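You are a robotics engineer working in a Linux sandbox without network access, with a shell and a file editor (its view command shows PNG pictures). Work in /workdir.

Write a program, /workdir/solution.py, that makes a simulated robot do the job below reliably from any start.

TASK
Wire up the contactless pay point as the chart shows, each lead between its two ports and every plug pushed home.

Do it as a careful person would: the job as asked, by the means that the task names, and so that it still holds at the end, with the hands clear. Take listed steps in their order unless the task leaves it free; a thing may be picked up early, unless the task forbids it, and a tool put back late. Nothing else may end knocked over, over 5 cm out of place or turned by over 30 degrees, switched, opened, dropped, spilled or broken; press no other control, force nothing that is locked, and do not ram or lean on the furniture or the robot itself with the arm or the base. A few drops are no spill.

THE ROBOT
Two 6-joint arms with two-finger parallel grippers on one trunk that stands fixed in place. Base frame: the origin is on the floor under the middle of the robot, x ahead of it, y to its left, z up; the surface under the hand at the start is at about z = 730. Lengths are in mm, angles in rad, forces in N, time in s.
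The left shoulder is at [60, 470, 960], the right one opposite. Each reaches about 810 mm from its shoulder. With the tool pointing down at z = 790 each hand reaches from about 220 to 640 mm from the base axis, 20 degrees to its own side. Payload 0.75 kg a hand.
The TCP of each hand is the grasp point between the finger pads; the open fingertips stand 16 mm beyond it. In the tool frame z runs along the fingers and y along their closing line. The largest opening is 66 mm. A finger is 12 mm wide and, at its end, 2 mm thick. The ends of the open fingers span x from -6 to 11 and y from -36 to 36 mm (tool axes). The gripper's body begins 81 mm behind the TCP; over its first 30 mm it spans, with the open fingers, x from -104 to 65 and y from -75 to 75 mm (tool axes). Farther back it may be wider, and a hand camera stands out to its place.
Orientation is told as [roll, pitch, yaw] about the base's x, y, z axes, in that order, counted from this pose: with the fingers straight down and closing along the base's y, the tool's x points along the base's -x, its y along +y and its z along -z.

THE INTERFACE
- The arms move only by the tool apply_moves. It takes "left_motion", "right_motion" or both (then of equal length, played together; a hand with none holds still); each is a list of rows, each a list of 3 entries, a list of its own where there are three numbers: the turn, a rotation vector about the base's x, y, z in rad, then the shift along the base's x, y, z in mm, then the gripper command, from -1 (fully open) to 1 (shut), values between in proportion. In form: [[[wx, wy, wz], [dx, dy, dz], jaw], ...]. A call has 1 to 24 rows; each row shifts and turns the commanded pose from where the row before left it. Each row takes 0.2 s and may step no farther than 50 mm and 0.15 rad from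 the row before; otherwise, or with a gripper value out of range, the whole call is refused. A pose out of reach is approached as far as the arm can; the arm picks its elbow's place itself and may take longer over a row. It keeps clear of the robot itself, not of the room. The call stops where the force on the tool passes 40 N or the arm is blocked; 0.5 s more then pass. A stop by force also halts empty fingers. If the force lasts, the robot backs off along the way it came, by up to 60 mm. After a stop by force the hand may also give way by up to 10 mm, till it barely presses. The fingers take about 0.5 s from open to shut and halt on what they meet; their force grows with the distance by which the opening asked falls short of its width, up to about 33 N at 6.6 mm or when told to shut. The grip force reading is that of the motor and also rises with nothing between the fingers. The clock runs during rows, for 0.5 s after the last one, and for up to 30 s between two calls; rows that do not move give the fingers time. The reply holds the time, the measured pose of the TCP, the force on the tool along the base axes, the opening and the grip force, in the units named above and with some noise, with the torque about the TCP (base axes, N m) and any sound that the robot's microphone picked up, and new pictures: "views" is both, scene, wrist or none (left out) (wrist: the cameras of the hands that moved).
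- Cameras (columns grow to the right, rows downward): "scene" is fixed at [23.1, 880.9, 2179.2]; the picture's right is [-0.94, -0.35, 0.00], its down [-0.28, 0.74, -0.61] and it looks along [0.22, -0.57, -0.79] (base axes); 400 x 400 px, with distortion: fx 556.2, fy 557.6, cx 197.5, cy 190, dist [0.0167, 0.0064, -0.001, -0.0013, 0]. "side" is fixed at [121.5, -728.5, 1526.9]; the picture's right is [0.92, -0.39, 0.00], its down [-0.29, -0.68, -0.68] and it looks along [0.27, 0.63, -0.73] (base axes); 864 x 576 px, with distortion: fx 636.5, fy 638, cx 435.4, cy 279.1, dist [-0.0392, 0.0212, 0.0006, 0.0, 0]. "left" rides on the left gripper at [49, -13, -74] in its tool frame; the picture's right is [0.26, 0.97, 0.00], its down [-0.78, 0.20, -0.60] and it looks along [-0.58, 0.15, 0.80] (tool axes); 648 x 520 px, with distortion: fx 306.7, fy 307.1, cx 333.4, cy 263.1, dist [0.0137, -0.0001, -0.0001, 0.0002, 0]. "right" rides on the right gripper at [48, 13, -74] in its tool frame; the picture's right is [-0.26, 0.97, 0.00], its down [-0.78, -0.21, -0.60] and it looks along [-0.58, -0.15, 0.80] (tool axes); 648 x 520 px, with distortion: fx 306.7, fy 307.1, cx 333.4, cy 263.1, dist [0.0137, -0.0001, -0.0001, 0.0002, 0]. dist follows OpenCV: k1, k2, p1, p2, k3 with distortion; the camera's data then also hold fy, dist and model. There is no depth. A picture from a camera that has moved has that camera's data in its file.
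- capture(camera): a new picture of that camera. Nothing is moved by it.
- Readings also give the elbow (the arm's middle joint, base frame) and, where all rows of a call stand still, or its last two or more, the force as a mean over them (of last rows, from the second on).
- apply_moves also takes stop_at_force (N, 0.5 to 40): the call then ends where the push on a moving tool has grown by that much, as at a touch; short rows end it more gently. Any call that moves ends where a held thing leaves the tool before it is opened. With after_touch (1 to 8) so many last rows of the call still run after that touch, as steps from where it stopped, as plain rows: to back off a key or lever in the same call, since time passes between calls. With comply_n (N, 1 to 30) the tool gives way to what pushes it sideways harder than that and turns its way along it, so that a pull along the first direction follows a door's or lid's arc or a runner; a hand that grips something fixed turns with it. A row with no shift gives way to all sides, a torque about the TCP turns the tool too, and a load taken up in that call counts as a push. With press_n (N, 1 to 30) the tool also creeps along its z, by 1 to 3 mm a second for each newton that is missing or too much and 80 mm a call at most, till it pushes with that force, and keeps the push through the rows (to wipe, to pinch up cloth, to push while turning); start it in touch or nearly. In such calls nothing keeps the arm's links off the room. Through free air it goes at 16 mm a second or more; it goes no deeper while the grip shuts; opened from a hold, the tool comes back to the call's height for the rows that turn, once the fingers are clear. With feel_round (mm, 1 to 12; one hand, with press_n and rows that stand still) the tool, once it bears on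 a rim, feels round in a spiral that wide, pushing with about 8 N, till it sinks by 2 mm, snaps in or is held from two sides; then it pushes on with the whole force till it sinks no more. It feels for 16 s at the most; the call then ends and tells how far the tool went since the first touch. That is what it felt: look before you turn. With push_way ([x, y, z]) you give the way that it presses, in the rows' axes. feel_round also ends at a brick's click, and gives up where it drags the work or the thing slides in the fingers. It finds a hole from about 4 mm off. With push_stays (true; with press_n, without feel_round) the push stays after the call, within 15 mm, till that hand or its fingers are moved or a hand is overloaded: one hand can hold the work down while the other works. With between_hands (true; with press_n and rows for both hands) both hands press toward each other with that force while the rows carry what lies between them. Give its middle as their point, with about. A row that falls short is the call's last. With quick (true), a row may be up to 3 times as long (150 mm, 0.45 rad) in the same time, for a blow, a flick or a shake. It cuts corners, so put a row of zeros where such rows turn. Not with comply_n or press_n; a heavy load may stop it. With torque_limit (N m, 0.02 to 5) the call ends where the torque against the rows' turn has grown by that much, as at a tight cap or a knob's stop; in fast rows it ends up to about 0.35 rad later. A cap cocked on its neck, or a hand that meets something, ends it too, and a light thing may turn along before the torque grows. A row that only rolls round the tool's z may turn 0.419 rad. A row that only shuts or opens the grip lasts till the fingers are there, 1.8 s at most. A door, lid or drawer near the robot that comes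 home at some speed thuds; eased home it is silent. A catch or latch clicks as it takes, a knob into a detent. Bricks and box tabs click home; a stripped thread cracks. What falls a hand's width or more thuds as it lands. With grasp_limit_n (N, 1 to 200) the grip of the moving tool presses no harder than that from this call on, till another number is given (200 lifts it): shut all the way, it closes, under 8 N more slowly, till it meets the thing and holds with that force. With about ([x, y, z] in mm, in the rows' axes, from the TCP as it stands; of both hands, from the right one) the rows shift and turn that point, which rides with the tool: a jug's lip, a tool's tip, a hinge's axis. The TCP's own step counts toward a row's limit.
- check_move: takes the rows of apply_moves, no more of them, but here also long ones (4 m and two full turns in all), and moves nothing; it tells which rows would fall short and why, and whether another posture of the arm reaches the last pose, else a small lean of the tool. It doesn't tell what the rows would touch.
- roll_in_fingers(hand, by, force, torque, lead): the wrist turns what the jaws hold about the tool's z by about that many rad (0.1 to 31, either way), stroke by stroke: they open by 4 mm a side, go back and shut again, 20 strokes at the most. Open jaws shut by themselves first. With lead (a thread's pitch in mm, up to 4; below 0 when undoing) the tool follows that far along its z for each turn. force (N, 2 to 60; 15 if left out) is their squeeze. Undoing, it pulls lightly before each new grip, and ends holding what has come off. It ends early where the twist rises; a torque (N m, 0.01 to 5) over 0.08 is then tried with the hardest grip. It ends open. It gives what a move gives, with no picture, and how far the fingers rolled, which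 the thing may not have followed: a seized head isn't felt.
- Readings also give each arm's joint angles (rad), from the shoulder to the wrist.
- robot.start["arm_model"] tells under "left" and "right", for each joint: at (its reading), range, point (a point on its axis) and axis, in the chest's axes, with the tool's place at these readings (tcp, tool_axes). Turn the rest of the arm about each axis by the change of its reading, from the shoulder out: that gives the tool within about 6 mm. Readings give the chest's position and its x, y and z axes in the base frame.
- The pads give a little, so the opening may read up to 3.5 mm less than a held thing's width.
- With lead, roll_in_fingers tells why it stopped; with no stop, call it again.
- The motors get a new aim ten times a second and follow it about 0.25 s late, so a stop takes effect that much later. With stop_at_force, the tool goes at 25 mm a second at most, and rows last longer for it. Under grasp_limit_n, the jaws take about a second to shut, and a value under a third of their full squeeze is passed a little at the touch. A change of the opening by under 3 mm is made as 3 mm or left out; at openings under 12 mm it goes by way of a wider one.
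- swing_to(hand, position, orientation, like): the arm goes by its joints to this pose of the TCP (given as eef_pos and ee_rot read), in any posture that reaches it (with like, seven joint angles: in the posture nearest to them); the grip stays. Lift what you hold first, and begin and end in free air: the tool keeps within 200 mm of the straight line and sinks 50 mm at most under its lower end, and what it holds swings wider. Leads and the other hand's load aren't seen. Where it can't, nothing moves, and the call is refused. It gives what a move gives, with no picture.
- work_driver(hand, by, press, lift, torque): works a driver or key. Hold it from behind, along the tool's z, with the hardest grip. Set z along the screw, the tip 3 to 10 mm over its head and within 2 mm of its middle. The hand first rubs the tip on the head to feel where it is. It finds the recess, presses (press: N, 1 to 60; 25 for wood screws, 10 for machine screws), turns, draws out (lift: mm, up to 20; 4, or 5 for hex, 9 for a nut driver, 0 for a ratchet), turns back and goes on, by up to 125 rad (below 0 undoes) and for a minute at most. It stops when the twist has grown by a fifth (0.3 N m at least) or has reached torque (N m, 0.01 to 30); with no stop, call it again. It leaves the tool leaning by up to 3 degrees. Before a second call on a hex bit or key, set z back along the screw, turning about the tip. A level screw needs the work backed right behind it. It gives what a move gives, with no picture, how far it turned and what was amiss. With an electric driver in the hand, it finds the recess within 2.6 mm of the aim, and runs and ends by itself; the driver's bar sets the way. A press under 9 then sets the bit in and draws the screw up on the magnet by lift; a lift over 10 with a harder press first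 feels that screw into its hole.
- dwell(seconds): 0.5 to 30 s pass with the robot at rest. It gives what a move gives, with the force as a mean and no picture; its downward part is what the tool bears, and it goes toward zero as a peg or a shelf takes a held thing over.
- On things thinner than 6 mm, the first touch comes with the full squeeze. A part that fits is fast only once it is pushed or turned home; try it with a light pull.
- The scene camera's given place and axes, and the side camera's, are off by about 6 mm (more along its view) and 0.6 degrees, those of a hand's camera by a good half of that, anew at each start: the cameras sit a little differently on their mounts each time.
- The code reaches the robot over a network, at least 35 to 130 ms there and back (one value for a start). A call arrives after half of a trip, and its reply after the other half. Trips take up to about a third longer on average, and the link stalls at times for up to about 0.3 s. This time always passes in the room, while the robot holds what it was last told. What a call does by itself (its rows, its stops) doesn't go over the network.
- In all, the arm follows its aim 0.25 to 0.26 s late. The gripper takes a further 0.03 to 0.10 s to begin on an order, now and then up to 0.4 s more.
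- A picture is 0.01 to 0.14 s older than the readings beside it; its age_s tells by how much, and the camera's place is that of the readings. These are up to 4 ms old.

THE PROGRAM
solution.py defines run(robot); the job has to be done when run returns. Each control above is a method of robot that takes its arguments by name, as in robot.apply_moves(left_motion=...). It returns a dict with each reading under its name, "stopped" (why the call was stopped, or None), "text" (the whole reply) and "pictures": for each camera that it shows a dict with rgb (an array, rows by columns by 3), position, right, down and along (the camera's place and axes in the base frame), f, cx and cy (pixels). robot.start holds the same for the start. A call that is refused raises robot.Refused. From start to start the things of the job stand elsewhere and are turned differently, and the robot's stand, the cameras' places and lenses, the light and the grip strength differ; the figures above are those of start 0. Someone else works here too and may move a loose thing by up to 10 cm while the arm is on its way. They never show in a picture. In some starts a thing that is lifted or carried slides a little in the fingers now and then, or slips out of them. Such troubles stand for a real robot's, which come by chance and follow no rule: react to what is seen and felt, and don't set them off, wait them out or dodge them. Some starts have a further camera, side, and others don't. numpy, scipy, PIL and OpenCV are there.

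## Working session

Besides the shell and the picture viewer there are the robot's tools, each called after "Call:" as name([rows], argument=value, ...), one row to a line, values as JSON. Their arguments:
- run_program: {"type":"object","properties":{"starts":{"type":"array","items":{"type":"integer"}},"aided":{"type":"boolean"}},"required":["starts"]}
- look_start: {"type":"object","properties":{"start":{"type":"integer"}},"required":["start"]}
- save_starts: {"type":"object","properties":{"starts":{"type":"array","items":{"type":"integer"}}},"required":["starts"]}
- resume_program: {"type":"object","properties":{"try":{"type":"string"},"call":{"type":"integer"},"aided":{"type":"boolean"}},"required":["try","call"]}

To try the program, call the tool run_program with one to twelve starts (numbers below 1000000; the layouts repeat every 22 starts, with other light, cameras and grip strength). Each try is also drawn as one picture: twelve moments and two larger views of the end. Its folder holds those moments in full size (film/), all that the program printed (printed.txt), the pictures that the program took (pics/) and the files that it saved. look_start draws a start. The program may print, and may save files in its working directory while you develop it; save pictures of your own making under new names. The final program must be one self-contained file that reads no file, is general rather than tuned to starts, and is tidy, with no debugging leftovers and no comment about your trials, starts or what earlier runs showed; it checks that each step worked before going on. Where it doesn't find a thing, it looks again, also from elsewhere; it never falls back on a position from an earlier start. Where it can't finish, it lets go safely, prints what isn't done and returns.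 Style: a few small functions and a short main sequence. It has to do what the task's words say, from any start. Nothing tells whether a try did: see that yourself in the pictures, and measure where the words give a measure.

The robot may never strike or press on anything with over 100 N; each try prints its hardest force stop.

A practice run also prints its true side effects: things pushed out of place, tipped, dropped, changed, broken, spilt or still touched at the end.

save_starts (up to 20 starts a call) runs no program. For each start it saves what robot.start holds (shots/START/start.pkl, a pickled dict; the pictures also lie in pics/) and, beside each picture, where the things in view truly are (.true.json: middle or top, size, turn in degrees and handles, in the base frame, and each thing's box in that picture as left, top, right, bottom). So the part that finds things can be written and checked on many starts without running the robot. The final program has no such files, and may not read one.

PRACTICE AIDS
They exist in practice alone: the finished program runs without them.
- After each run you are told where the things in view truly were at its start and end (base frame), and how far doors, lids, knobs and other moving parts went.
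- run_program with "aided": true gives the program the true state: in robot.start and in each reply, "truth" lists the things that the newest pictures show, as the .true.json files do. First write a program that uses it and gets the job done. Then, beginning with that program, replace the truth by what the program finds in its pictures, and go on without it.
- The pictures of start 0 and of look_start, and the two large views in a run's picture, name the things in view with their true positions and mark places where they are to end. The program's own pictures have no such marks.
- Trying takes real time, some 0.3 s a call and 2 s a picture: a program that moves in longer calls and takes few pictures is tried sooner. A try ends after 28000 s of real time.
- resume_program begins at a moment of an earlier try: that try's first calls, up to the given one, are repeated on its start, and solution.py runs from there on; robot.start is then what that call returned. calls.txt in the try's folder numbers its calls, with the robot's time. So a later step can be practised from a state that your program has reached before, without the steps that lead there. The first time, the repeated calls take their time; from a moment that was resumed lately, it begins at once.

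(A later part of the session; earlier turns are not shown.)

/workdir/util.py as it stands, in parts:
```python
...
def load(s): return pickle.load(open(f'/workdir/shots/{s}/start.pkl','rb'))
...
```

```bash
cd /workdir; cat src/h_insert.py dev.py
```

```text
# ---------------------------------------------------------------- plugging in

OFFSETS = [(0, 0), (0, 0), (0, 1.6), (0, -1.6), (1.8, 0), (-1.8, 0), (0, 3.2), (0, -3.2)]  # sideways and up, in turn


def push_in(rig, plug, line):
    """Lead the tip in along this line and press ever harder while it goes on. Gives whether it snapped, and how deep."""
    def tip():
        return apply(rig.where(arm), plug.nose())

    arm, snaps, hand = plug.arm, rig.snaps, line @ inv(plug.held)
    for depth in (-16, -12, -9, -6, -3.5, -1.2, 2.2):
        lag = arm.aim - arm.q
        rig.nudge(arm, ([depth, *line[1:3, 3]] - tip()) * [1, 0.5, 0.5])
        note(rig, plug, depth)
    depths = [tip()[0]] * 2
    for force in range(4, 36, 4):
        stalled = force > 12 + 4 * max(depths[-1] - 1, 0) and depths[-1] - depths[-3] < 0.5
        if rig.snaps > snaps or rig.reply['stopped'] or stalled or depths[-1] > plug.tip + 4:
            break
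        rig.press(arm, lag, shifted(hand, tip() - apply(hand, plug.nose())), plug.nose(), force)
        note(rig, plug, f'F{force}')
        depths.append(tip()[0])
    if not rig.reply['stopped']:
        rig.press(arm, lag - arm.slack, rig.where(arm), plug.nose(), 0)
        arm.slack = np.zeros(6)
    note(rig, plug, 'relax')
    return rig.snaps > snaps, depths[-1]


def plug_in(rig, plug):
    """Carry the lifted plug to its port and push it home. False if it has to be taken anew."""
    arm, port, jams = plug.arm, plug.port, 0
    if not all(carry(rig, plug, place) for place in (aloft(before_port(port, 0)), before_port(port, plug.tip + 40))):
        return False
    watch(rig, plug, False)
    for n, offset in enumerate(OFFSETS):
        line = shifted(before_port(port, plug.tip + 20), [0, *offset])
        if jams == 3 or not carry(rig, plug, line) or not watch(rig, plug, False):
            break
        home, depth = push_in(rig, plug, line)
        dbg('OUTCOME', port.colour, port.device, offset, 'home' if home else 'jammed' if depth > 3 else 'missed', depth)
        if home:
            return True
        jams += depth > 3
        if depth < 3 and n == 0:  # the touch tells how far the plug is from the camera
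            ray = (rig.where(arm) @ inv(arm.to_hand) - rig.where(arm) @ plug.held)[:3, 3]
            plug.held = plug.held @ pose(shift=ray / ray[0] * np.clip(0.5 - depth, -2.5, 2.5) * 0.8)
        tell(rig, plug, 'stuck', True)
        rig.move(arm, shifted(rig.where(arm), [-depth - 32, 0, 0]), speed=8)
    return False


def plug_at(rig, port):
    """The plug that shows in this port, or None."""
    plug = Plug(port, before_port(port, 1))
    arm, pitch = ways(rig, plug, [plug.place])[0]
    make_way(rig, arm)
    for x, aside, z in ((-65, 0, 75), (-55, 12, 90)):
        rig.move(arm, hand_pose([x, port.y + arm.sign * aside, z], pitch))
        view = rig.look(arm)
        place, quality = plug.fit(view, plug.place, np.array([0.02, 0.02, 0.02, 4, 0.5, 0.4]))
        keep(view, 'seated', plug, place, quality)
        dbg('seated', port.colour, port.device, quality, between(before_port(port, 0), place) * DEG)
        if quality > 0.4:
            return Plug(port, place)
    return None


def is_home(plug):
    return plug is not None and plug.place[0, 3] > -BODY / 2 - 2.8


# ---------------------------------------------------------------- the job

def loose_plug(views, port, least=0.55):
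    """The plug for this port that lies on the table in these pictures; of two, the one on the port's side."""
    found = sorted((f for view in views for f in plugs_in(view, port.colour) if f[0] > least), key=lambda f: -f[0])
    ends = []
    for _, kind, place in found:
        if all(norm((place - other)[:2, 3]) > 25 for _, other in ends):
            ends.append((kind, place))
    side = port.y - np.mean([p.y for p in PORTS if p.colour == port.colour])
    places = [place for kind, place in ends[:2] if kind == port.kind]
    return Plug(port, max(places, key=lambda place: side * place[1, 3])) if places else None


def search(rig, port, y, tries):
    """Look over the table for the port's plug, nearest to this y first."""
    stations = sorted(((arm, aside) for arm in rig.arms for aside in (50, 190, 330)),
                      key=lambda s: abs(s[0].sign * s[1] - rig.row[4] - y))
    for arm, aside in stations:
        make_way(rig, arm)
        if plug := loose_plug([overlook(rig, arm, aside, -185 + 35 * (tries % 2))], port, 0.55 if tries < 2 else 0.4):
            return plug
    return None


def make_way(rig, arm):
    for other in rig.arms:
        if other is not arm and rig.where(other)[2, 3] < 200:
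            rest(rig, other)


def approach(rig, plug):
    """Choose a hand and bring it above and behind the plug, following it if it has moved. False if it doesn't show."""
    for _ in range(3):
        direct = ways(rig, plug, [before_port(plug.port, -5), plug.place])
        choice = direct or ways(rig, plug, [plug.place])
        dbg('=====', plug.port.colour, plug.port.device, brief(plug), choice and (choice[0][0].side, choice[0][1]), '' if direct else 'relay')
        if not choice:
            return False
        plug.arm, plug.pitch = choice[0]
        make_way(rig, plug.arm)
        if not direct:
            overlook(rig, plug.arm, 50)
        rig.move(plug.arm, shifted(flat(plug.place) @ pose(shift=[-35, 0, 0]) @ plug.grip(), [0, 0, 65]))
        rig.overviews.append(rig.look(plug.arm))
        seen = loose_plug(rig.overviews[-1:], plug.port, 0.4)
        keep(rig.overviews[-1], 'hover', plug, (seen or plug).place, seen is not None)
        if seen is None:
            dbg('!unseen')
            return False
        expected, plug.place = plug.place, seen.place
        if apart(expected, plug.place) < 15:
            return True
    return False


def deliver(rig, plug, fussy):
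    """Lift the gripped plug and plug it in, or else lay it where it can be taken anew. Tells which it was."""
    view = carry(rig, plug, aloft(plug.place)) and watch(rig, plug, True)
    if view and fussy and covered(view, plug):
        put_down(rig, plug, plug.place)
        return 'covered'
    if view and strain(rig, plug.arm, plug, plug.pitch, [before_port(plug.port, -5)]) < np.inf and plug_in(rig, plug):
        let_go(rig, plug)
        return 'in'
    held = plug.in_fingers()
    put_down(rig, plug, resting_place(rig, plug) if held else plug.place)
    return 'laid' if held else 'lost'


def reseat(rig, plug):
    """Take a plug that sits only part way in its port, draw it out and push it in again."""
    dbg('===== reseat')
    plug.arm, plug.pitch = ways(rig, plug, [before_port(plug.port, -5)])[0]
    if grasp(rig, plug, [], 0) and carry(rig, plug, before_port(plug.port, plug.tip + 30), speed=8):
        deliver(rig, plug, False)
    else:
        let_go(rig, plug)


def connect(rig, port):
    """Get this port's plug pushed home, with several tries."""
    note(rig, None, port)
    plug, y, troubles = loose_plug(rig.overviews[:10], port), port.y, 0
    for tries in range(10):
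        plug = plug or search(rig, port, y, tries)
        if plug is None or not approach(rig, plug):
            y, plug = plug.place[1, 3] if plug else y, None
            continue
        if grasp(rig, plug, *MANNERS[troubles % len(MANNERS)]):
            outcome = deliver(rig, plug, troubles < 4)
        else:
            outcome = 'missed'
            let_go(rig, plug)
        troubles += outcome in ('missed', 'covered')
        if outcome in ('in', 'lost'):
            y, plug = rig.where(plug.arm)[1, 3], None
            if plug_at(rig, port):
                return


def run(robot):
    rig, faults = Rig(robot), dict.fromkeys(PORTS)
    note(rig, None, None)
    try:
        survey(rig)
        dbg('row', rig.row)
        for _ in range(3):
            for port, plug in faults.items():
                reseat(rig, plug) if plug else connect(rig, port)
            dbg('===== check')
            faults = {port: plug for port in PORTS if not is_home(plug := plug_at(rig, port))}
            if not faults:
                break
    except (Stuck, robot.Refused) as trouble:
        print('stopped:', trouble)
    for port in faults:
        print(f'not done: the {port.colour} lead is not home in {port.device} {port.label}')
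    for arm in rig.arms:
        rig.set_jaws(arm, 66)
        rest(rig, arm)
    finale(rig)


import pickle as _pk, time as _time, traceback as _tb, os as _os
DEG=np.array([57.3,57.3,57.3,1,1,1])
_LOG=open('dev.txt','w',buffering=1) if __name__!='lib' else None
def _f(x):
    if isinstance(x,np.ndarray): return '['+' '.join(f'{v:.1f}' for v in x.ravel())+']'
    if isinstance(x,(float,np.floating)): return f'{x:.2f}'
    return x
def dbg(*a):
    if _LOG: print(*map(_f,a),file=_LOG)
_n=[0]
def keep(view,tag,plug,place,q):
    if not _LOG: return
    _n[0]+=1
    if tag in('hover','seated'): dbg(f'  v{_n[0]:03d}',tag)
    _pk.dump((dict(view.__dict__,gray=None,tints=None),dict(place=place,kind=plug.port.kind,colour=plug.port.colour,q=q)),open(f'v{_n[0]:03d}_{tag}.pkl','wb'))
def tell(rig,plug,tag,snap=False):
    arm=plug.arm
    if snap:
        v=rig.picture(arm);keep(v,tag,plug,v.pose@arm.to_hand@plug.held,0)
    T=inv(rig.to_row())@rig.where(arm)@plug.held;c=apply(T,[(plug.tip-10)/2,0,0])
    ts=[t for t in rig.reply.get('truth',[]) if t['name']==plug.port.colour+' plug']
    if ts:
        t=min(ts,key=lambda t:norm(t['centre']-c))
        dbg(f'  v{_n[0]:03d}',tag,'truth-est',t['centre']-c,'tilt',t['tilt'],'est pitch',float(-np.degrees(np.arcsin((inv(plug.grip())@inv(plug.held)@inv(plug.grip())@plug.grip())[2,0]*0+T[2,0]))),'op',arm.opening)
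    else: dbg(f'  v{_n[0]:03d}',tag)
def brief(p): return (round(p.place[0,3]),round(p.place[1,3]),round(np.degrees(np.arctan2(p.place[1,0],p.place[0,0]))))
class _Count:
    def __init__(s,r): s.r,s.n,s.start,s.Refused=r,0,r.start,r.Refused
    def __getattr__(s,k):
        def f(**kw):
            s.n+=1;return getattr(s.r,k)(**kw)
        return f
def _slim(v,img):
    w=View.__new__(View);w.__dict__.update(v.__dict__,gray=None,tints={},rgb=v.rgb if img else None);return w
def note(rig,plug,tag):
    if plug is None:
        if tag is None: rig.robot=_Count(rig.robot);return
        arms=[dict(a.__dict__,views=[_slim(v,0).__dict__ for v in a.views]) for a in rig.arms]
        ov=rig.overviews[:10]+rig.overviews[10:][-12:]
        i=PORTS.index(tag);dbg('##### port',i,'call',rig.robot.n)
        _pk.dump(dict(arms=arms,row=rig.row,ov=[_slim(v,1).__dict__ for v in ov],n=rig.robot.n),open(f'state{i}_{rig.robot.n}.pkl','wb'));return
    arm=plug.arm;T=rig.where(arm)
    dbg('   ',tag,apply(T,plug.nose())-[0,plug.port.y,PORT_Z],between(np.eye(4),T@plug.held)[:3]*57.3,arm.force,round(norm(between(arm.chain(arm.q)[0],arm.chain(arm.aim)[0])[3:])),[l for l in rig.reply['text'].split('\n') if l.startswith('heard')] or '',(rig.reply['stopped'] or '')[:70])
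def finale(rig):
    dbg('END',rig.reply['clock'],_time.process_time())
def _view(d):
    v=View.__new__(View);v.__dict__.update(d)
    if v.rgb is not None: v.gray=cv2.cvtColor(v.rgb,cv2.COLOR_RGB2GRAY).astype(np.float32)
    return v
def restore(robot,f):
    s=_pk.load(open(f,'rb'));rig=Rig.__new__(Rig);rig.robot=_Count(robot);rig.robot.n=s['n'];rig.reply=robot.start;rig.snaps=0;rig.row=s['row'];rig.arms=[]
    rig.overviews=[_view(d) for d in s['ov']]
    for d in s['arms']:
        a=Arm.__new__(Arm);a.__dict__.update(d,views=[_view(v) for v in d['views']]);rig.arms.append(a)
    return rig
```

View /workdir/start0/pics/000_side.png

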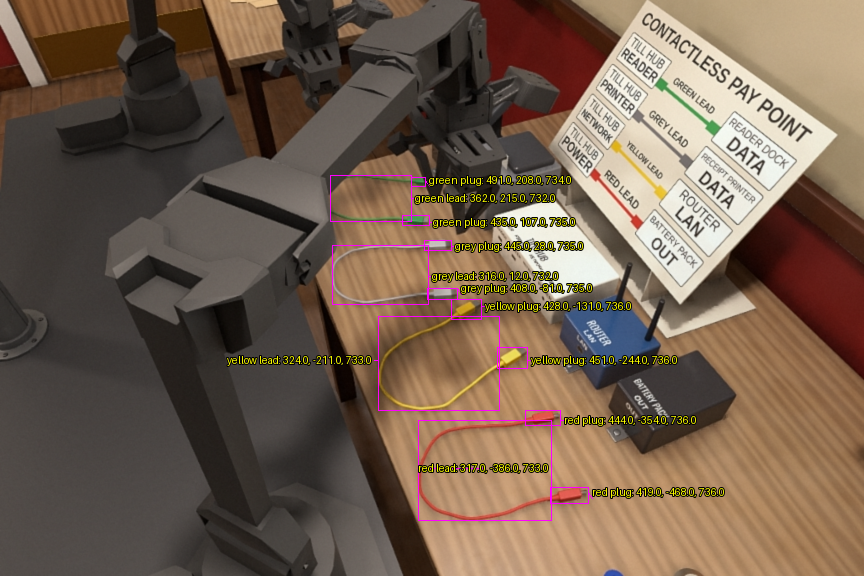

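```bash
cd /workdir; ls; ls runs | tail -20; cat summ.py vv.py ed.py; python summ.py 015 b | head -150
```

```text
__pycache__
ba0.py
bak
build.sh
dev.py
devlib.py
ed.py
exp.py
exp2.py
kin.py
lib.py
mont.py
pics
runs
shots
solution.py
src
start0
summ.py
t1.py
t10.py
t11.py
t12.py
t13.py
t14.py
t15.py
t16.py
t17.py
t18.py
t19.py
t2.py
t20.py
t21.py
t22.py
t23.py
t24.py
t25.py
t26.py
t27.py
t28.py
t29.py
t3.py
t30.py
t31.py
t32.py
t33.py
t34.py
t4.py
t5.py
t6.py
t7.py
t8.py
t9.py
tmp
util.py
vis.py
vv.py
010_start7
011_start3
011_start7
012_start7
013_start0
013_start1
013_start2
013_start3
013_start4
013_start5
014_start1
014_start12
014_start14
014_start16
014_start4
014_start8
015_start12
015_start4
016_start12
017_start12
import sys,glob,re
for d in sorted(glob.glob(f'runs/{sys.argv[1]}*'),key=lambda d:int(d.split('start')[-1])):
    try: L=open(d+'/dev.txt').read().split('\n')
    except: continue
    brief=len(sys.argv)>2
    print('##',d[5:],L[0][17:],L[-2][:30],open(d+'/printed.txt').read()[:300].replace('\n',' ') if glob.glob(d+'/printed.txt') else '');o='';cur=None
    def flush():
        if o and not(brief and o.count('|')==1 and o.count('>')==1 and ' home' in o and '!' not in o and 'put' not in o): print(o)
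    for i,l in enumerate(L):
        if l.startswith('##### port'): flush();t=l.split();o=f'p{t[2]}@{t[4]}'
        elif l.startswith('===== check'): flush();o='check'
        elif l.startswith('====='):
            o+=' '+re.sub(r"[',\[\]()]|till |receipt |reader | pack|eft|ight|green|grey|yellow|red|hub|dock|battery|printer|router",'',l[6:]).strip().replace(' ',',')
        elif l.startswith('  v') and 'hover' in l: o+=':'+l.split()[0][1:]
        elif l.startswith('grip'): t=l.split();o+=f' |q{t[3]} up{float(t[5]):.1f}'+(f' OP{t[6]}' if not -2.6<float(t[6])-float(t[7])<.4 else '')
        elif l.startswith('    -1.2'): pre=re.search(r'\[\S+ (.*?)\]',l)[1]
        elif l.startswith('OUTCOME'):
            F=[x for x in L[max(i-12,0):i-1] if x.startswith('    ')][-1];t=l.split()
            o+=f' >{t[-2][:4]} {F.split()[0]}'+re.search(r'\[.*?\]',F)[0]+('STOP' if 'stopped' in F else '')
        elif l.startswith('seated'): o+=' S'+re.search(r'(\d\.\d\d) \[',l)[1]+'/'+l.split()[-3]
        elif l.startswith(('moved','put','LOST','SLID','!')): o+=' '+re.sub(r"[',]",'',l)
    flush()
import pickle,glob,sys,numpy as np,cv2
from util import grid as montage
import lib
from lib import *
def loadv(f):
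    d,kw=pickle.load(open(f,'rb'))
    v=View.__new__(View);v.__dict__.update(d);v.tints={};v.gray=cv2.cvtColor(v.rgb,cv2.COLOR_RGB2GRAY).astype(np.float32)
    if '/007' in f or '/009' in f:
        v.pose=shifted(v.pose,[0,0,1.1])
        if 'hand' in kw: kw['hand']=shifted(kw['hand'],[0,0,1.1])
    return v,kw
def upv(v): return np.ascontiguousarray(v.rgb[::-1,::-1,::-1])
if __name__=='__main__':
    fs=[]
    for a in sys.argv[4:]: fs+=sorted(glob.glob(f'runs/{sys.argv[1]}*/{a}'))
    montage([upv(loadv(f)[0]) for f in fs],int(sys.argv[2]),sc=float(sys.argv[3]),labels=[f.split('/')[-1] for f in fs])
def crop(v,T,kind,txt='',size=130,marg=32):
    c=v.project(T[:3,3]);w=int(marg*307/norm(v.pose[:3,3]-T[:3,3]));c=np.clip(c,0,[647,519]).astype(int)
    im=np.pad(v.rgb[:,:,::-1],((w,w),(w,w),(0,0)))[c[1]:c[1]+2*w,c[0]:c[0]+2*w];sc=size/(2*w)
    im=cv2.resize(im,(size,size),interpolation=cv2.INTER_CUBIC)
    P=outline(v,T,kind)[0]
    for p in P: cv2.circle(im,tuple(np.round((v.project(apply(T,p))-c+w+.5)*sc-.5).astype(int)),0 if size<200 else 1,(255,0,255),-1)
    im=np.ascontiguousarray(im[::-1,::-1]);cv2.putText(im,txt,(2,11),0,.38,(0,255,255),1,cv2.LINE_AA);return im
def sub(f,a,b):
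    f='/workdir/src/'+f if '/' not in f and f!='dev.py' else f
    s=open(f).read();assert s.count(a)==1,(f,s.count(a),a);open(f,'w').write(s.replace(a,b))
def cut(f,a,b,new):
    f='/workdir/src/'+f
    s=open(f).read();i=s.index(a);j=s.index(b,i+1) if b else len(s);open(f,'w').write(s[:i]+new+s[j:])
## 015_start4 541.9 -101.6 729.5] END 1198.80 122.37 not done: the grey lead is not home in till hub PRINTER 
p0@40 -187,259,21,l,0.33:001 |q0.91 up-1.3 >home F24[6.9 0.8 -0.2] S0.98/-0.2
p1@78 -129,-197,6,r,0.26:008 |q0.93 up-1.4 >miss F16[3.0 0.0 0.1] >miss F12[0.2 0.3 -0.7] >home F24[8.7 0.2 1.6] S0.87/-1.0
p2@148 -134,199,15,l,0.47:019 |q0.97 up0.6 >home F20[7.1 -0.2 0.6] S0.97/-1.9
p3@186 -106,86,15,r,0.54:026 |q0.69 up0.0 !slid 0.42 0.82 >home F24[8.8 -0.0 1.2]STOP S0.71/-0.1
p4@227 -144,151,22,r,0.66:033 -133,146,-47,l,0.33,relay:034 |q1.00 up-1.1 put down [-218.0 72.0 5.0] !short 26.77 -218,72,0,r,0.66:038 -183,77,-42,r,0.6:039 |q0.71 up-0.6 !covered 0.05 >home F24[10.3 -1.0 -0.2]STOP S0.84/1.0
p5@299 -147,-124,-18,r,0.33:046 |q0.95 up-0.4 >home F24[12.5 -0.2 -1.1] S0.93/-1.9
p6@338 -112,-14,-18,r,0.4:053 -109,-16,11,r,0.4:054 |q0.93 up-0.7 >miss F12[0.9 1.5 -0.3] >home F20[13.1 -0.4 -0.4] S0.85/-0.3
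p7@392 -170,-73,14,r,0.33:063 -166,-88,76,r,0.33:064 |q0.86 up-2.4 >home F24[10.1 -0.1 -0.2] S0.98/-0.3
check S0.96/-0.4 S0.79/-0.5 S0.90/-4.1 S0.21/-3.3 S0.32/-3.5 S0.78/1.0 S0.86/-1.7 S0.86/-0.2 S0.97/0.1 reseat |q0.59 up-0.1 >home F24[8.6 -0.4 0.7]STOP
p3@494 -106,86,14,r,0.54:085 !unseen
check S1.00/-0.4 S0.68/-0.5 S1.00/-0.8 S0.31/-4.1 S0.32/-2.9 S0.85/1.1 S0.86/-1.7 S0.91/-0.3 S1.00/-0.1
p3@679 -106,86,15,r,0.54:095 !unseen
check S1.00/-0.6 S0.70/-0.4 S1.00/-0.7 S0.25/-3.9 S0.30/-2.9 S0.91/1.4 S0.90/-1.4 S0.97/-0.1 S0.97/0.3
## 015_start12  534.3 -111.6 730.1] END 712.10 60.70 
p0@40 -46,243,-33,l,0.33:001 |q0.87 up0.5 >home F20[6.3 0.5 -0.2] S0.98/-0.7
p1@77 -80,-262,5,r,0.2:008 |q0.90 up-1.3 >home F24[10.1 -0.2 -0.5] S0.97/-0.8
p2@115 -94,47,13,r,0.33,relay:015 |q1.00 up0.9 put down [-178.0 136.0 5.0] !short 9.17 -178,136,0,l,0.47:019 -171,137,25,l,0.47:020 -102,309,61,l,0.47:021 !unseen -171,136,25,l,0.47:022 |q1.00 up0.6 >jamm F24[3.6 0.2 -0.1]STOP >home F20[8.1 -0.1 0.4] S1.00/-1.3
p3@201 -63,-64,11,r,0.47:031 -66,-54,-37,r,0.47:032 |q0.98 up1.0 >jamm F24[6.5 -0.1 -0.1]STOP !slid 0.53 0.78 >jamm F24[4.4 0.2 -3.9]STOP >miss F12[0.4 0.3 0.3] >miss F12[1.3 -2.0 -2.0] !slid 0.66 0.79 >miss F12[-0.2 2.7 -1.7] >home F20[8.9 -1.9 0.8] S0.76/-0.0
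p4@318 -110,145,-34,l,0.33,relay:049 |q0.99 up-0.8 !short 11.86 put down [-146.0 104.0 5.0] -146,104,0,r,0.66:053 -141,105,-44,l,0.33,relay:054 |q0.95 up-0.8 !slid 0.48 0.90 put down [-210.0 40.0 5.0] !short 57.26 !short 24.79 -210,40,0,r,0.66:058 -195,22,-25,r,0.66:059 |q0.64 up2.9 !slid 0.70 0.90 >home F20[8.7 -2.0 -0.4] S0.79/0.2
p5@411 -70,-115,-3,r,0.33:066 |q0.86 up-0.4 >home F20[13.6 -0.8 -1.0] S1.00/-0.3
p6@447 -67,2,-2,r,0.4:073 |q0.78 up-0.5 >home F20[13.6 -1.4 -0.6] S0.97/0.3
p7@489 -80,-261,5,r,0.2:080 -69,-378,8,r,0.2:081 |q0.99 up-1.1 !short 9.72 >home F20[10.1 -1.8 -1.6] S1.00/-0.9
check S0.98/-0.5 S0.96/-1.2 S0.98/-1.0 S0.96/-1.7 S0.91/-0.3 S0.98/-0.8 S0.85/-0.4 S1.00/-0.4
```

```bash
cd /workdir; for b in 011 013 013b; do echo == $b; ls bak/$b; grep -n "Port(\|ORDER\|order" -r bak/$b | cut -c1-190 | head -14; done; cat t21.py; python summ.py 014 | head -80
```

```text
== 011
a_head.py
b_geom.py
c_marks.py
d_arm.py
e_survey.py
f_plugs.py
g_handle.py
h_insert.py
bak/011/b_geom.py:96:    return cv2.remap(image, np.float32(pixels), None, cv2.INTER_LINEAR, borderValue=(outside,) * 3)
bak/011/c_marks.py:10:    Port('receipt printer', 'DATA', 194.8, 'usb-a', 'grey', (32.6, 8.6)),
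bak/011/c_marks.py:11:    Port('till hub', 'PRINTER', 25, 'usb-a', 'grey', (39.8, 6.4)),
bak/011/c_marks.py:12:    Port('router', 'LAN', -185.2, 'rj45', 'yellow', (24.8, 8.6)),
bak/011/c_marks.py:13:    Port('till hub', 'NETWORK', -25, 'rj45', 'yellow', (39.8, 5.5)),
bak/011/c_marks.py:14:    Port('reader dock', 'DATA', 334.7, 'usb-c', 'green', (32.6, 8.6)),
bak/011/c_marks.py:15:    Port('till hub', 'READER', 75, 'usb-a', 'green', (39.8, 6.6)),
bak/011/c_marks.py:16:    Port('battery pack', 'OUT', -310.5, 'barrel', 'red', (25.8, 8.8)),
bak/011/c_marks.py:17:    Port('till hub', 'POWER', -75, 'barrel', 'red', (39.8, 7.4))]
bak/011/c_marks.py:73:                                   tuple(size * 3), borderMode=cv2.BORDER_REPLICATE)
== 013
a_head.py
b_geom.py
c_marks.py
d_arm.py
e_survey.py
f_plugs.py
g_handle.py
h_insert.py
bak/013/b_geom.py:101:    return cv2.remap(image, np.float32(pixels), None, cv2.INTER_LINEAR, borderValue=(outside,) * 3)
bak/013/c_marks.py:10:    Port('receipt printer', 'DATA', 194.8, 'usb-a', 'grey', (32.6, 8.6)),
bak/013/c_marks.py:11:    Port('till hub', 'PRINTER', 25, 'usb-a', 'grey', (39.8, 6.4)),
bak/013/c_marks.py:12:    Port('router', 'LAN', -185.2, 'rj45', 'yellow', (24.8, 8.6)),
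bak/013/c_marks.py:13:    Port('till hub', 'NETWORK', -25, 'rj45', 'yellow', (39.8, 5.5)),
bak/013/c_marks.py:14:    Port('reader dock', 'DATA', 334.7, 'usb-c', 'green', (32.6, 8.6)),
bak/013/c_marks.py:15:    Port('till hub', 'READER', 75, 'usb-a', 'green', (39.8, 6.6)),
bak/013/c_marks.py:16:    Port('battery pack', 'OUT', -310.5, 'barrel', 'red', (25.8, 8.8)),
bak/013/c_marks.py:17:    Port('till hub', 'POWER', -75, 'barrel', 'red', (39.8, 7.4))]
bak/013/c_marks.py:73:                                   tuple(size * 3), borderMode=cv2.BORDER_REPLICATE)
== 013b
a_head.py
b_geom.py
c_marks.py
d_arm.py
e_survey.py
f_plugs.py
g_handle.py
h_insert.py
bak/013b/b_geom.py:101:    return cv2.remap(image, np.float32(pixels), None, cv2.INTER_LINEAR, borderValue=(outside,) * 3)
bak/013b/c_marks.py:10:    Port('receipt printer', 'DATA', 194.8, 'usb-a', 'grey', (32.6, 8.6)),
bak/013b/c_marks.py:11:    Port('till hub', 'PRINTER', 25, 'usb-a', 'grey', (39.8, 6.4)),
bak/013b/c_marks.py:12:    Port('router', 'LAN', -185.2, 'rj45', 'yellow', (24.8, 8.6)),
bak/013b/c_marks.py:13:    Port('till hub', 'NETWORK', -25, 'rj45', 'yellow', (39.8, 5.5)),
bak/013b/c_marks.py:14:    Port('reader dock', 'DATA', 334.7, 'usb-c', 'green', (32.6, 8.6)),
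bak/013b/c_marks.py:15:    Port('till hub', 'READER', 75, 'usb-a', 'green', (39.8, 6.6)),
bak/013b/c_marks.py:16:    Port('battery pack', 'OUT', -310.5, 'barrel', 'red', (25.8, 8.8)),
bak/013b/c_marks.py:17:    Port('till hub', 'POWER', -75, 'barrel', 'red', (39.8, 7.4))]
bak/013b/c_marks.py:73:                                   tuple(size * 3), borderMode=cv2.BORDER_REPLICATE)
from vv import *
from util import load
class R: pass
r=R();r.start=load(3);rig=Rig(r);rig.row[:]=[0,0,0,0,0,730]
arm=rig.arms[0]
P=Plug('red','barrel',None)
def info(x,y,z,yaw,p):
    q,s=rig.joints(arm,placed([x,y,z],yaw=yaw)@P.grip(p),arm.at)
    T,ax,pt=arm.hand(q);J=np.c_[ax,np.cross(ax,T[:3,3]-pt)].T
    F=np.linalg.solve(J.T,np.array([200,900,-1700,0,100,0]))[3:]
    return f'{q[1]:4.2f}/{q[2]:4.2f}/{min(norm(F),99):2.0f}' if s<.5 else '     -      '
print(' '*20,*[f'{p:12}' for p in(.26,.33,.4,.47,.54,.6,.66,.75,.85)])
for x,y,z,yaw in [(479,240,36,0),(479,70,36,0),(479,20,36,0),(479,0,36,0),(529,80,36,0),(529,30,36,0),(529,20,36,0),(529,0,36,0),(433,-40,5,0),(433,8,5,0),(400,0,5,0),(400,-30,5,0),(370,0,5,0),(370,-30,5,0)]:
    print(str((x,y,z,yaw)).ljust(20),*[info(x,y,z,yaw,p) for p in (.26,.33,.4,.47,.54,.6,.66,.75,.85)])
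p0@40 -114,246,1,l,0.33:001 |q0.97 up0.3 >home F24[5.5 0.5 -0.1] S1.00/-0.5
p0@40 -187,259,22,l,0.33:001 |q0.88 up-0.2 >miss F12[1.1 -0.3 -0.1] >miss F12[0.8 -0.3 -0.3] >home F24[5.2 0.7 0.5] S1.00/-0.5
p0@40 -131,248,21,l,0.26:001 |q1.00 up-1.4 !covered 0.03 >home F16[5.8 1.1 -0.5] S1.00/-0.3
p0@40 -47,243,-34,l,0.33:001 |q0.94 up-1.6 >home F16[4.9 0.3 -0.1] S0.97/-1.0
p0@40 -160,330,31,l,0.33:001 |q1.00 up-0.6 >home F20[7.2 -0.0 -1.3] S0.98/-0.0
p0@40 -157,372,-2,l,0.13:001 |q1.00 up-1.1 >home F20[7.0 0.6 -0.9] S0.98/-0.2
```

```bash
cd /workdir; cat > t35.py <<'E'
import json,numpy as np
for s in range(22):
    T={}
    import glob
    for f in sorted(glob.glob(f'shots/{s}/pics/*.true.json'))+sorted(glob.glob(f'shots/{s}/*.true.json')):
        d=json.load(open(f))
        d=d if isinstance(d,list) else d.get('things',d)
        for t in d:
            T[(t['name'],tuple(np.round(t.get('centre',t.get('top',[0]*3)))))]=t
    if s==0: print(list(T.values())[:3])
    hub=[t for t in T.values() if 'hub' in t['name']][0]
    c=hub.get('centre',hub.get('top'));rx,ry=c[0]-60,c[1]
    o=f'{s:2d} row {rx:.0f} {ry:.0f} '
    for col in ('green','grey','yellow','red'):
        ps=sorted([t for t in T.values() if t['name']==col+' plug'],key=lambda t:-t['centre'][1])
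        o+=' | '+' '.join(f"{t['centre'][0]-rx:4.0f},{t['centre'][1]-ry:4.0f},{t['turn']+90:3.0f}" for t in ps)
    print(o)
E
python t35.py
```

```text
[{'name': 'green lead', 'centre': [362.0, 215.0, 732.0], 'corners': [[292.0, 208.0, 732.0], [415.0, 118.0, 735.0], [473.0, 219.0, 734.0], [347.0, 283.0, 732.0]], 'top_z': 735.0, 'box': [330, 175, 411, 221]}, {'name': 'green plug', 'centre': [491.0, 208.0, 734.0], 'size': [14.0, 9.0, 46.0], 'yaw': -120.0, 'tilt': 90, 'foot_top_z': [730.0, 739.0], 'box': [411, 177, 425, 186]}, {'name': 'green plug', 'centre': [435.0, 107.0, 735.0], 'size': [17.0, 10.0, 49.0], 'yaw': -120.0, 'tilt': 90, 'foot_top_z': [730.0, 740.0], 'box': [402, 215, 429, 225]}]Traceback (most recent call last):
  File "/workdir/t35.py", line 11, in <module>
    hub=[t for t in T.values() if 'hub' in t['name']][0]
        ~~~~~~~~~~~~~~~~~~~~~~~~~~~~~~~~~~~~~~~~~~~~~^^^
IndexError: list index out of range
```

```bash
cd /workdir; python - <<'E'
import json,glob
for f in sorted(glob.glob('shots/0/pics/*.true.json')):
    print(f,[ (t['name'],t.get('centre')) for t in json.load(open(f)) if 'plug' not in t['name']] if isinstance(json.load(open(f)),list) else list(json.load(open(f))))
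E
cat util.py; python summ.py 013 | head -70
```

```text
shots/0/pics/000_left.true.json ['time_s', 'things']
shots/0/pics/000_right.true.json ['time_s', 'things']
shots/0/pics/000_scene.true.json ['time_s', 'things']
shots/0/pics/000_side.true.json ['time_s', 'things']
import pickle,json,glob,numpy as np,cv2
from scipy.spatial.transform import Rotation as Rot
def load(s): return pickle.load(open(f'/workdir/shots/{s}/start.pkl','rb'))
def KD(p): return np.array([[p['f'],0,p['cx']],[0,p['fy'],p['cy']],[0,0,1.]]),np.array(p['dist'],float)
def Rc(p): return np.array([p['right'],p['down'],p['along']],float).T
def proj(p,X):
    X=np.asarray(X,float); sh=X.shape[:-1]
    Y=(X.reshape(-1,3)-p['position'])@Rc(p)
    x=Y[:,0]/Y[:,2];y=Y[:,1]/Y[:,2];r=x*x+y*y;k1,k2,p1,p2,k3=p['dist']
    g=1+k1*r+k2*r*r
    u=x*g+2*p1*x*y+p2*(r+2*x*x); v=y*g+p1*(r+2*y*y)+2*p2*x*y
    o=np.stack([u*p['f']+p['cx'],v*p['fy']+p['cy']],-1); o[Y[:,2]<=0]=-1e4
    return o.reshape(sh+(2,))
def ray(p,uv):
    K,D=KD(p); n=cv2.undistortPoints(np.array(uv,float).reshape(-1,1,2),K,D).reshape(-1,2)
    return np.c_[n,np.ones(len(n))]@Rc(p).T
def onz(p,uv,z):
    d=ray(p,uv); return p['position']+d*((z-p['position'][2])/d[:,2:3])
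def topview(p,z=730,x0=200,x1=750,y0=-550,y1=550,s=1):
    xs=np.arange(x1,x0,-1/s);ys=np.arange(y1,y0,-1/s)
    X=np.stack(np.broadcast_arrays(xs[:,None],ys[None,:],z),-1)
    uv=proj(p,X).astype(np.float32)
    return cv2.remap(p['rgb'][:,:,::-1].copy(),uv[...,0],uv[...,1],cv2.INTER_CUBIC)
def grid(ims,cols,name='tmp/m1.png',sc=1,labels=None):
    out=[]
    for i,im in enumerate(ims):
        im=cv2.resize(np.ascontiguousarray(im),None,fx=sc,fy=sc,interpolation=cv2.INTER_AREA if sc<1 else cv2.INTER_CUBIC) if sc!=1 else np.ascontiguousarray(im).copy()
        if im.ndim==2: im=cv2.cvtColor(im,cv2.COLOR_GRAY2BGR)
        if labels is not None: cv2.putText(im,str(labels[i]),(4,16),0,0.5,(0,255,255),1,cv2.LINE_AA)
        out.append(im)
    h=max(o.shape[0] for o in out);w=max(o.shape[1] for o in out)
    out=[np.pad(o,((0,h-o.shape[0]),(0,w-o.shape[1]),(0,0))) for o in out]
    while len(out)%cols: out.append(out[0]*0)
    cv2.imwrite('/workdir/'+name,np.vstack([np.hstack(out[i:i+cols]) for i in range(0,len(out),cols)]))
def up(p): return p['rgb'][::-1,::-1,::-1]
def planeview(p,o,u,v,w,h,s=1):
    a=np.arange(int(w*s))/s;b=np.arange(int(h*s))/s
    X=np.array(o,float)+a[None,:,None]*np.array(u,float)+b[:,None,None]*np.array(v,float)
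    uv=proj(p,X).astype(np.float32)
    return cv2.remap(p['rgb'][:,:,::-1].copy(),uv[...,0],uv[...,1],cv2.INTER_CUBIC)

def plot(series,w=380,h=260,title=''):
    im=np.full((h,w,3),255,np.uint8)
    X=np.concatenate([np.asarray(s[0],float) for s in series]);Y=np.concatenate([np.asarray(s[1],float) for s in series])
    x0,x1,y0,y1=X.min(),X.max()+1e-9,Y.min(),Y.max()+1e-9
    f=lambda x,y:(int(45+(x-x0)/(x1-x0)*(w-55)),int(h-20-(y-y0)/(y1-y0)*(h-40)))
    for t in np.linspace(y0,y1,5): cv2.line(im,f(x0,t),f(x1,t),(225,225,225));cv2.putText(im,f'{t:.3g}',(0,f(x0,t)[1]+4),0,.38,(0,0,0))
    for t in np.linspace(x0,x1,5): cv2.line(im,f(t,y0),f(t,y1),(225,225,225));cv2.putText(im,f'{t:.3g}',(f(t,y0)[0]-14,h-4),0,.38,(0,0,0))
    cols=[(200,0,0),(0,0,220),(0,150,0),(0,150,200),(150,0,150),(0,0,0)]
    for i,s in enumerate(series):
        p=[f(x,y) for x,y in zip(s[0],s[1])]
        for a in p: cv2.circle(im,a,2,cols[i%6],-1)
        if len(s)<3:
            for a,b in zip(p,p[1:]): cv2.line(im,a,b,cols[i%6])
    cv2.putText(im,title,(50,12),0,.45,(0,0,0));return im
## 013_start0 0 539.7 -110.0 726.5] END 684.80 41.14 
 0,-94,133,-19,a,-132,23,-20,a,,l,0.54 |q0.96 up0.7 >home F20[8.0 -0.9 -0.2] S0.95/-0.5 1,-132,23,-20,a,,r,0.54 |q0.53 up-0.5 >miss F12[0.9 0.6 -0.7] >home F24[9.1 -0.7 -0.1]STOP S0.37/-0.3 0,-114,-27,11,5,,r,0.4 |q0.71 up-1.2 >home F24[13.4 -1.3 -0.8] S0.97/-0.3 1,-90,-140,13,5,,r,0.26 |q0.78 up-0.4 >home F20[12.4 -0.4 -0.4] S0.83/-0.4 0,-105,212,-29,a,-46,311,-30,c,,l,0.33 |q0.99 up0.1 >home F24[7.1 -0.4 -1.4] S0.97/-0.1 1,-105,212,-29,a,,None |q1.00 up-0.3 put down [-146.0 104.0 5.0] 2,-146,104,0,a,,r,0.66 moved [(-140 104 -43 a)] 3,-140,104,-43,a,,None |q0.92 up0.7 put down [-202.0 32.0 5.0] 4,-202,32,0,a,,r,0.66 moved [(-193 35 -45 a)] 5,-193,35,-45,a,,r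,0.66 |q0.74 up-0.6 >home F20[11.1 -1.3 -0.8] S1.00/0.9 0,-96,-249,-12,l,-121,-363,-12,l,,r,0.13 |q0.84 up-0.7 >jamm F24[7.2 -0.3 -0.9]STOP >jamm F24[7.3 -0.2 -0.9]STOP >jamm F24[7.5 -0.2 -0.7]STOP >jamm F24[7.3 0.0 -0.7]STOP >jamm F24[7.8 -0.2 -0.6]STOP >jamm F24[7.4 -0.1 -0.5]STOP >jamm F28[7.5 -0.2 -0.6]STOP >miss F12[0.6 0.4 -3.9] put down [-106.0 -328.0 6.0] 1,-96,-249,-12,l,-106,-328,0,l,,r,0.2 |q0.87 up-1.0 >home F20[8.6 -0.3 -0.2] S0.62/-0.8 2,-96,-249,-12,l,,r,0.26 |q0.68 up-0.8 >home F16[9.1 -1.1 -0.6] S0.91/-0.8
## 013_start1  540.8 -50.4 729.5] END 958.50 51.00 
 0,-183,59,14,a,-155,-54,14,a,,l,0.4 |q0.87 up1.1 >home F24[8.6 0.3 0.1] S0.95/-0.1 1,-155,-54,14,a,,r,0.66 moved [(-150 -53 -42 a)] 2,-150,-53,-42,a,,r,0.66 3,-148,-57,-42,a,,r,0.66 4,-148,-57,-42,a,,r,0.66 |q0.30 up-0.3 >jamm F20[7.6 -3.2 3.9]STOP >jamm F24[8.0 -3.3 -0.8]STOP >jamm F24[8.0 -6.2 2.1]STOP >jamm F24[8.0 -3.8 -2.8]STOP >jamm F24[8.3 -4.5 -3.3]STOP >jamm F24[6.7 -2.2 3.6]STOP >jamm F24[6.8 -2.7 0.6]STOP >jamm F24[7.0 -2.7 -1.8]STOP put down [-82.0 -8.0 5.0] 5,-82,-8,0,a,,r,0.66 moved [(-78 -12 -24 a)] 6,-78,-12,-24,a,,r,0.66 |q0.33 up-0.8 OP18.20 7,-76,-13,-24,a,,r,0.66 |q0.43 up-2.8 8,-73,-15,-24,a,,r,0.66 |q0.39 up0.2 >jamm F24[12.0 -7.8 -0.2]STOP >jamm F24[12.3 -7.6 -1.5]STOP >jamm F16[13.0 -5.2 3.4] >jamm F8[13.0 -9.0 -0.5] >jamm F4[15.9 -6.0 6.3] >jamm F4[15.8 -11.9 2.0] >jamm F4[16.0 -12.9 5.1] >jamm F4[15.9 -12.3 -1.6] put down [-122.0 -24.0 5.0] 9,-122,-24,0,a,,r,0.66 moved [(-131 -24 -27 a)] 10,-131,-24,-27,a,,r,0.66 |q0.77 up0.2 >home F16[8.9 -0.3 -0.7] S0.74/-0.5 0,-107,-167,-25,5,-60,-61,-24,5,,r,0.33 moved [(-106 -165 -44 5)] 1,-106,-165,-44,5,,r,0.33 |q0.88 up0.3 >home F20[12.3 0.3 -0.4] S0.90/-0.5 2,-33,-14,-26,5,,r,0.54 |q0.73 up-0.2 >jamm F24[11.2 -0.9 0.8]STOP >home F16[12.0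 -0.1 -0.4] S0.78/-1.5 0,-110,130,2,a,-114,246,2,c,,l,0.33 |q0.63 up0.0 1,-110,130,2,a,-114,247,3,c,,l,0.33 |q0.66 up0.1 >home F20[6.5 1.1 -0.8] S0.95/0.3 2,-110,130,2,a,,l,0.66 moved [(-107 133 -30 a)] 3,-107,133,-30,a,,l,0.6 |q0.70 up-0.1 >miss F12[0.2 -3.9 -2.6] >miss F12[0.5 -2.9 1.1] >miss F12[0.5 -1.1 -0.6] >home F20[7.8 0.9 -0.4] S0.78/-1.9 0,-152,-233,35,l,-86,-329,35,l,,r,0.26 |q0.96 up-1.1 >home F24[11.1 -0.3 -1.0] S0.67/-0.3 1,-152,-233,35,l,,r,0.26 |q0.70 up-1.1 >miss F12[2.0 1.7 -3.2] >home F20[8.4 0.2 -0.3] S1.00/-2.2
## 013_start2  536.1 47.5 728.3] END 944.40 50.42 not done: the green lead is not in till hub READER 
 0,-127,-79,13,a,-156,34,14,a,,l,0.33 |q0.87 up0.0 1,-127,-79,13,a,-156,34,14,a,,l,0.33 |q0.89 up0.1 >home F20[8.2 1.2 0.1] S0.92/-0.6 2,-127,-79,13,a,,None moved [(-122 -64 -49 a)] 3,-122,-64,-49,a,,l,0.54 |q0.54 up-0.9 >home F24[9.9 0.5 0.5]STOP S0.47/0.0 0,-58,-33,-3,5,-67,-150,-6,5,,r,0.4 |q0.67 up-0.1 >home F24[12.5 -1.1 -0.6] S0.91/-1.6 1,-58,-33,-3,5,,l,0.66 |q0.52 up-1.7 >home F20[12.9 1.5 -2.1] S0.74/-1.9 0,-126,277,-13,a,-100,390,-13,c,,l,0.13 |q0.99 up-1.6 >jamm F28[4.3 0.5 -1.4]STOP >jamm F32[4.6 0.5 -0.8]STOP >jamm F24[4.5 0.4 -0.2]STOP >jamm F28[4.3 0.3 -1.2]STOP >jamm F28[4.5 0.6 -1.0]STOP >miss F12[0.8 -1.9 -1.0] >miss F12[0.5 0.5 2.2] >miss F12[0.8 -0.1 -4.8] put down [-122.0 360.0 4.5] 1,-126,277,-13,a,-122,360,0,c,,l,0.13 |q0.99 up-1.8 >miss F32[3.8 0.7 -1.4]STOP >miss F24[4.0 0.9 -1.3] >miss F12[0.7 -0.4 0.7] >miss F20[3.9 0.8 -1.1] >miss F24[3.6 1.1 -0.9]STOP >miss F12[0.3 -2.8 -0.4] >miss F12[0.3 -0.4 1.6] >miss F12[0.5 0.1 -4.7] put down [-114.0 328.0 4.5] 2,-126,277,-13,a,-114,328,0,c,,l,0.2 |q1.00 up-2.4 put down [-82.0 352.0 4.5] 3,-126,277,-13,a,-82,352,0,c,,l,0.2 |q0.97 up-2.3 put down [-114.0 320.0 4.5] 4,-126,277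,-13,a,-114,320,0,c,,l,0.2 |q1.00 up-2.0 put down [-82.0 344.0 4.5] 5,-126,277,-13,a,-82,344,0,c,,l,0.2 |q1.00 up-2.1 put down [-114.0 312.0 4.5] 6,-126,277,-13,a,-114,312,0,c,,l,0.2 |q0.97 up-2.0 put down [-82.0 336.0 4.5] 7,-126,277,-13,a,-82,336,0,c,,l,0.2 |q1.00 up-1.8 >home F20[6.6 0.8 -0.6] S0.93/0.1 8,-126,277,-13,a,,l,0.26 moved [(-125 273 9 a) (-146 369 -10 c)] 9,-125,273,9,a,-146,369,-10,c,,l,0.13 |q0.30 up-0.9 OP1.50 10,-125,273,9,a,-151,366,-14,c,,l,0.13 |q0.30 up-4.0 OP1.90 11,-125,273,9,a,-155,368,-11,c,,l,0.13 |q0.33 up-0.7 OP1.50 0,-94,-253,0,l,-94,-369,0,l,,r,0.26 |q0.93 up-0.8 >home F20[9.4 -0.3 -0.2] S0.70/-0.7 1,-94,-253,0,l,,r,0.66 |q0.85 up-0.2 >home F20[9.4 -1.6 -0.5] S0.78/-1.3
## 013_start3 535.1 -96.2 728.6] END 621.90 37.48 
 0,-121,38,-17,a,-84,149,-18,a,,l,0.47 |q0.89 up0.6 >home F20[9.2 2.1 -0.0] S0.94/0.3 1,-121,38,-17,a,,r,0.54 |q0.88 up0.6 >home F24[9.4 -0.6 -0.1]STOP S0.68/0.1 0,-99,-52,-6,5,-110,-167,-4,5,,r,0.26 |q0.69 up-0.2 >home F20[13.1 -0.2 -0.2] S0.77/0.2 1,-99,-52,-6,5,,r,0.4 |q0.68 up0.1 >home F20[13.1 -0.5 -0.4] S0.65/0.4 0,-76,376,14,c,-47,264,14,a,,l,0.33 |q0.99 up-0.1 >miss F12[2.2 0.2 -0.3] >home F16[5.5 1.3 0.2] S0.96/-0.6 1,-47,264,14,a,,None |q1.00 up-0.5 put down [-138.0 88.0 5.0] 2,-138,88,0,a,,r,0.66 moved [(-137 90 -42 a)] 3,-137,90,-42,a,,r,0.47 |q0.93 up0.4 >home F20[9.7 -0.7 -0.6] S0.96/0.1 0,-134,-335,1,l,-135,-219,1,l,,r,0.13 |q0.96 up-0.4 >jamm F24[7.6 -0.1 -2.1]STOP >miss F12[1.8 0.5 0.1] >jamm F24[7.6 -0.0 -1.5]STOP >miss F12[2.2 -0.1 -2.7] >jamm F28[7.7 -0.0 -1.7]STOP >jamm F24[7.8 0.1 -1.5]STOP >miss F12[1.0 0.1 2.3] >miss F12[1.5 0.3 -4.0] put down [-90.0 -312.0 6.0] 1,-90,-312,0,l,-135,-219,1,l,,r,0.2 |q0.96 up-0.5 >home F24[9.7 0.1 -1.8] S0.71/-1.3 2,-135,-219,1,l,,r,0.2 |q0.99 up-0.5 >home F20[10.5 -0.4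 -0.7] S0.98/0.3
## 013_start4 542.1 -101.7 730.1] END 1349.70 62.50 
 0,-106,86,15,a,-135,199,14,a,,l,0.47 |q0.94 up0.2 >home F20[7.8 -0.1 0.7] S0.98/-1.1 1,-106,86,15,a,,r,0.54 |q0.92 up0.5 >home F24[7.3 0.4 -0.1]STOP S0.70/-1.7 0,-148,-125,-19,5,-113,-14,-19,5,,r,0.33 |q0.66 up-0.9 >home F24[13.7 0.3 -0.4] S0.85/0.4 1,-113,-14,-19,5,,r,0.4 moved [(-110 -15 5 5)] 2,-110,-15,5,5,,r,0.4 |q0.57 up-1.1 >home F20[13.9 -0.0 -0.8] S0.69/-0.2 0,-187,259,22,c,-144,151,22,a,,l,0.33 |q1.00 up-1.1 >home F24[6.9 0.6 -0.5] S0.97/-0.5 1,-144,151,22,a,,r,0.66 moved [(-139 143 -37 a)] 2,-139,143,-37,a,,None |q0.99 up-0.7 put down [-210.0 48.0 5.0] 3,-210,48,0,a,,r,0.66 moved [(-179 58 -44 a)] 4,-179,58,-44,a,,r,0.66 |q0.77 up-0.2 >miss F12[-0.1 2.7 -1.1] >miss F12[0.2 2.8 -0.1] >home F24[9.1 -0.1 0.3]STOP S0.83/-1.8 0,-129,-196,7,l,-170,-73,14,l,,r,0.26 |q0.73 up-0.1 >miss F16[1.0 39.0 0.6] >miss F16[0.7 39.2 1.8] >miss F12[0.8 39.8 2.5] >jamm 2.20[-3.9 41.9 -3.7]STOP >jamm 2.20[-3.8 41.6 -2.0]STOP >miss F16[1.0 40.0 3.7] >jamm 2.20[-4.0 42.1 0.9]STOP >jamm 2.20[-4.0 41.2 -5.1]STOP put down [-98.0 -224.0 6.0] 1,-98,-224,0,l,-170,-73,14,l,,r,0.26 |q0.62 up-1.1 >miss F16[1.4 40.1 4.4] >miss F16[0.9 40.9 4.8] >miss F16[1.9 40.4 9.9] >miss F16[1.9 40.6 4.4] >jamm 2.20[-2.8 41.9 -0.2]STOP >miss F20[1.9 37.4 4.6] >miss F20[1.8 39.1 7.8] >miss F16[1.9 39.6 2.3] put down [-90.0 -184.0 6.0] 2,-90,-184,0,l,-170,-73,14,l,,r,0.33 |q0.92 up-0.9 >miss F16[1.8 40.9 4.1] >miss F16[0.8 40.0 5.7] >miss F16[1.0 38.7 6.6] >miss F16[1.0 38.1 3.0] >miss F16[0.9 38.0 5.6] >miss F16[0.8 38.3 5.7] >miss F16[0.8 38.7 8.3] >miss F16[1.1 38.6 2.2] put down [-146.0 -224.0 6.0] 3,-146,-224,0,l,-170,-73,14,l,,r,0.2 |q0.81 up-0.6 >miss F16[1.6 41.0 4.3] >miss F16[1.4 40.5 9.3] >miss F16[1.8 40.1 5.8] >miss F16[1.9 39.2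 7.1] >miss F16[1.7 38.6 4.7] >miss F16[1.9 38.5 5.3] >miss F16[1.7 39.4 8.2] >miss F16[1.8 39.0 3.5] put down [-130.0 -192.0 6.0] 4,-130,-192,0,l,-170,-73,14,l,,r,0.26 |q0.61 up-2.7 put down [-154.0 -224.0 6.0] 5,-154,-224,0,l,-170,-73,14,l,,r,0.2 moved [(-175 -186 6 l)] 6,-175,-186,6,l,,r,0.2 moved [(-129 -179 4 l) (-94 -146 -25 l)] 7,-129,-179,4,l,-94,-146,-25,l,,r,0.26 |q0.72 up-0.6 >home F24[10.8 -0.6 -0.8] S0.61/-0.1 8,-94,-146,-25,l,,r,0.33 |q0.87 up-1.2 >jamm F32[5.0 -1.4 0.8]STOP >jamm F32[5.1 -2.8 1.2]STOP >jamm F28[5.5 -2.6 2.0]STOP >miss F12[-1.1 1.1 -1.5] >miss F12[-1.1 2.8 -0.9] >miss F12[-0.9 -1.4 -0.2] >miss F12[0.2 1.0 2.4] >miss F12[-2.2 0.5 -3.8] put down [-138.0 -168.0 6.0] 9,-138,-168,0,l,,r,0.26 moved [(-138 -165 18 l)] 10,-138,-165,18,l,,r,0.26 |q0.74 up-0.8 >home F20[10.1 -0.2 -1.4] S0.91/-0.8
## 013_start5 489.6 1.3 729.2] END 548.70 32.02 
 0,-113,47,-2,a,-103,161,1,a,,l,0.33 |q0.99 up0.3 >home F20[7.0 0.6 0.5] S0.97/-0.4 1,-113,47,-2,a,,l,0.54 |q0.81 up0.1 >home F20[7.5 -0.2 0.3]STOP S0.67/-0.4 0,-96,-2,-8,5,-114,-117,-8,5,,r,0.33 |q0.77 up-0.8 >miss F12[0.0 1.6 -1.2] >home F32[13.0 -1.1 0.2]STOP S0.88/-0.5 1,-96,-2,-8,5,,r,0.54 moved [(-93 -5 20 5)] 2,-93,-5,20,5,,r,0.54 |q0.73 up-0.7 >miss F12[0.9 1.2 -1.4] >miss F12[0.7 2.8 -0.8] >miss F12[0.6 5.0 1.9] >miss F12[0.6 3.4 -1.5] >miss F12[0.5 3.8 1.4] >home F24[13.1 -1.0 0.1]STOP S0.75/-1.0 0,-144,365,38,c,-73,274,39,a,,l,0.33 |q0.97 up0.8 >home F12[3.7 0.3 -0.6] S0.98/-1.9 1,-73,274,39,a,,l,0.4 |q0.98 up-0.2 >home F12[8.4 0.0 -0.5] S1.00/-0.8 0,-97,-352,19,l,-136,-242,19,l,,r,0.2 |q0.91 up-1.0 >home F16[9.9 -0.7 -1.0] S0.70/-0.2 1,-136,-242,19,l,,r,0.26 |q0.85 up-0.3 >home F20[9.9 -0.5 -1.0] S0.95/-0.4
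```

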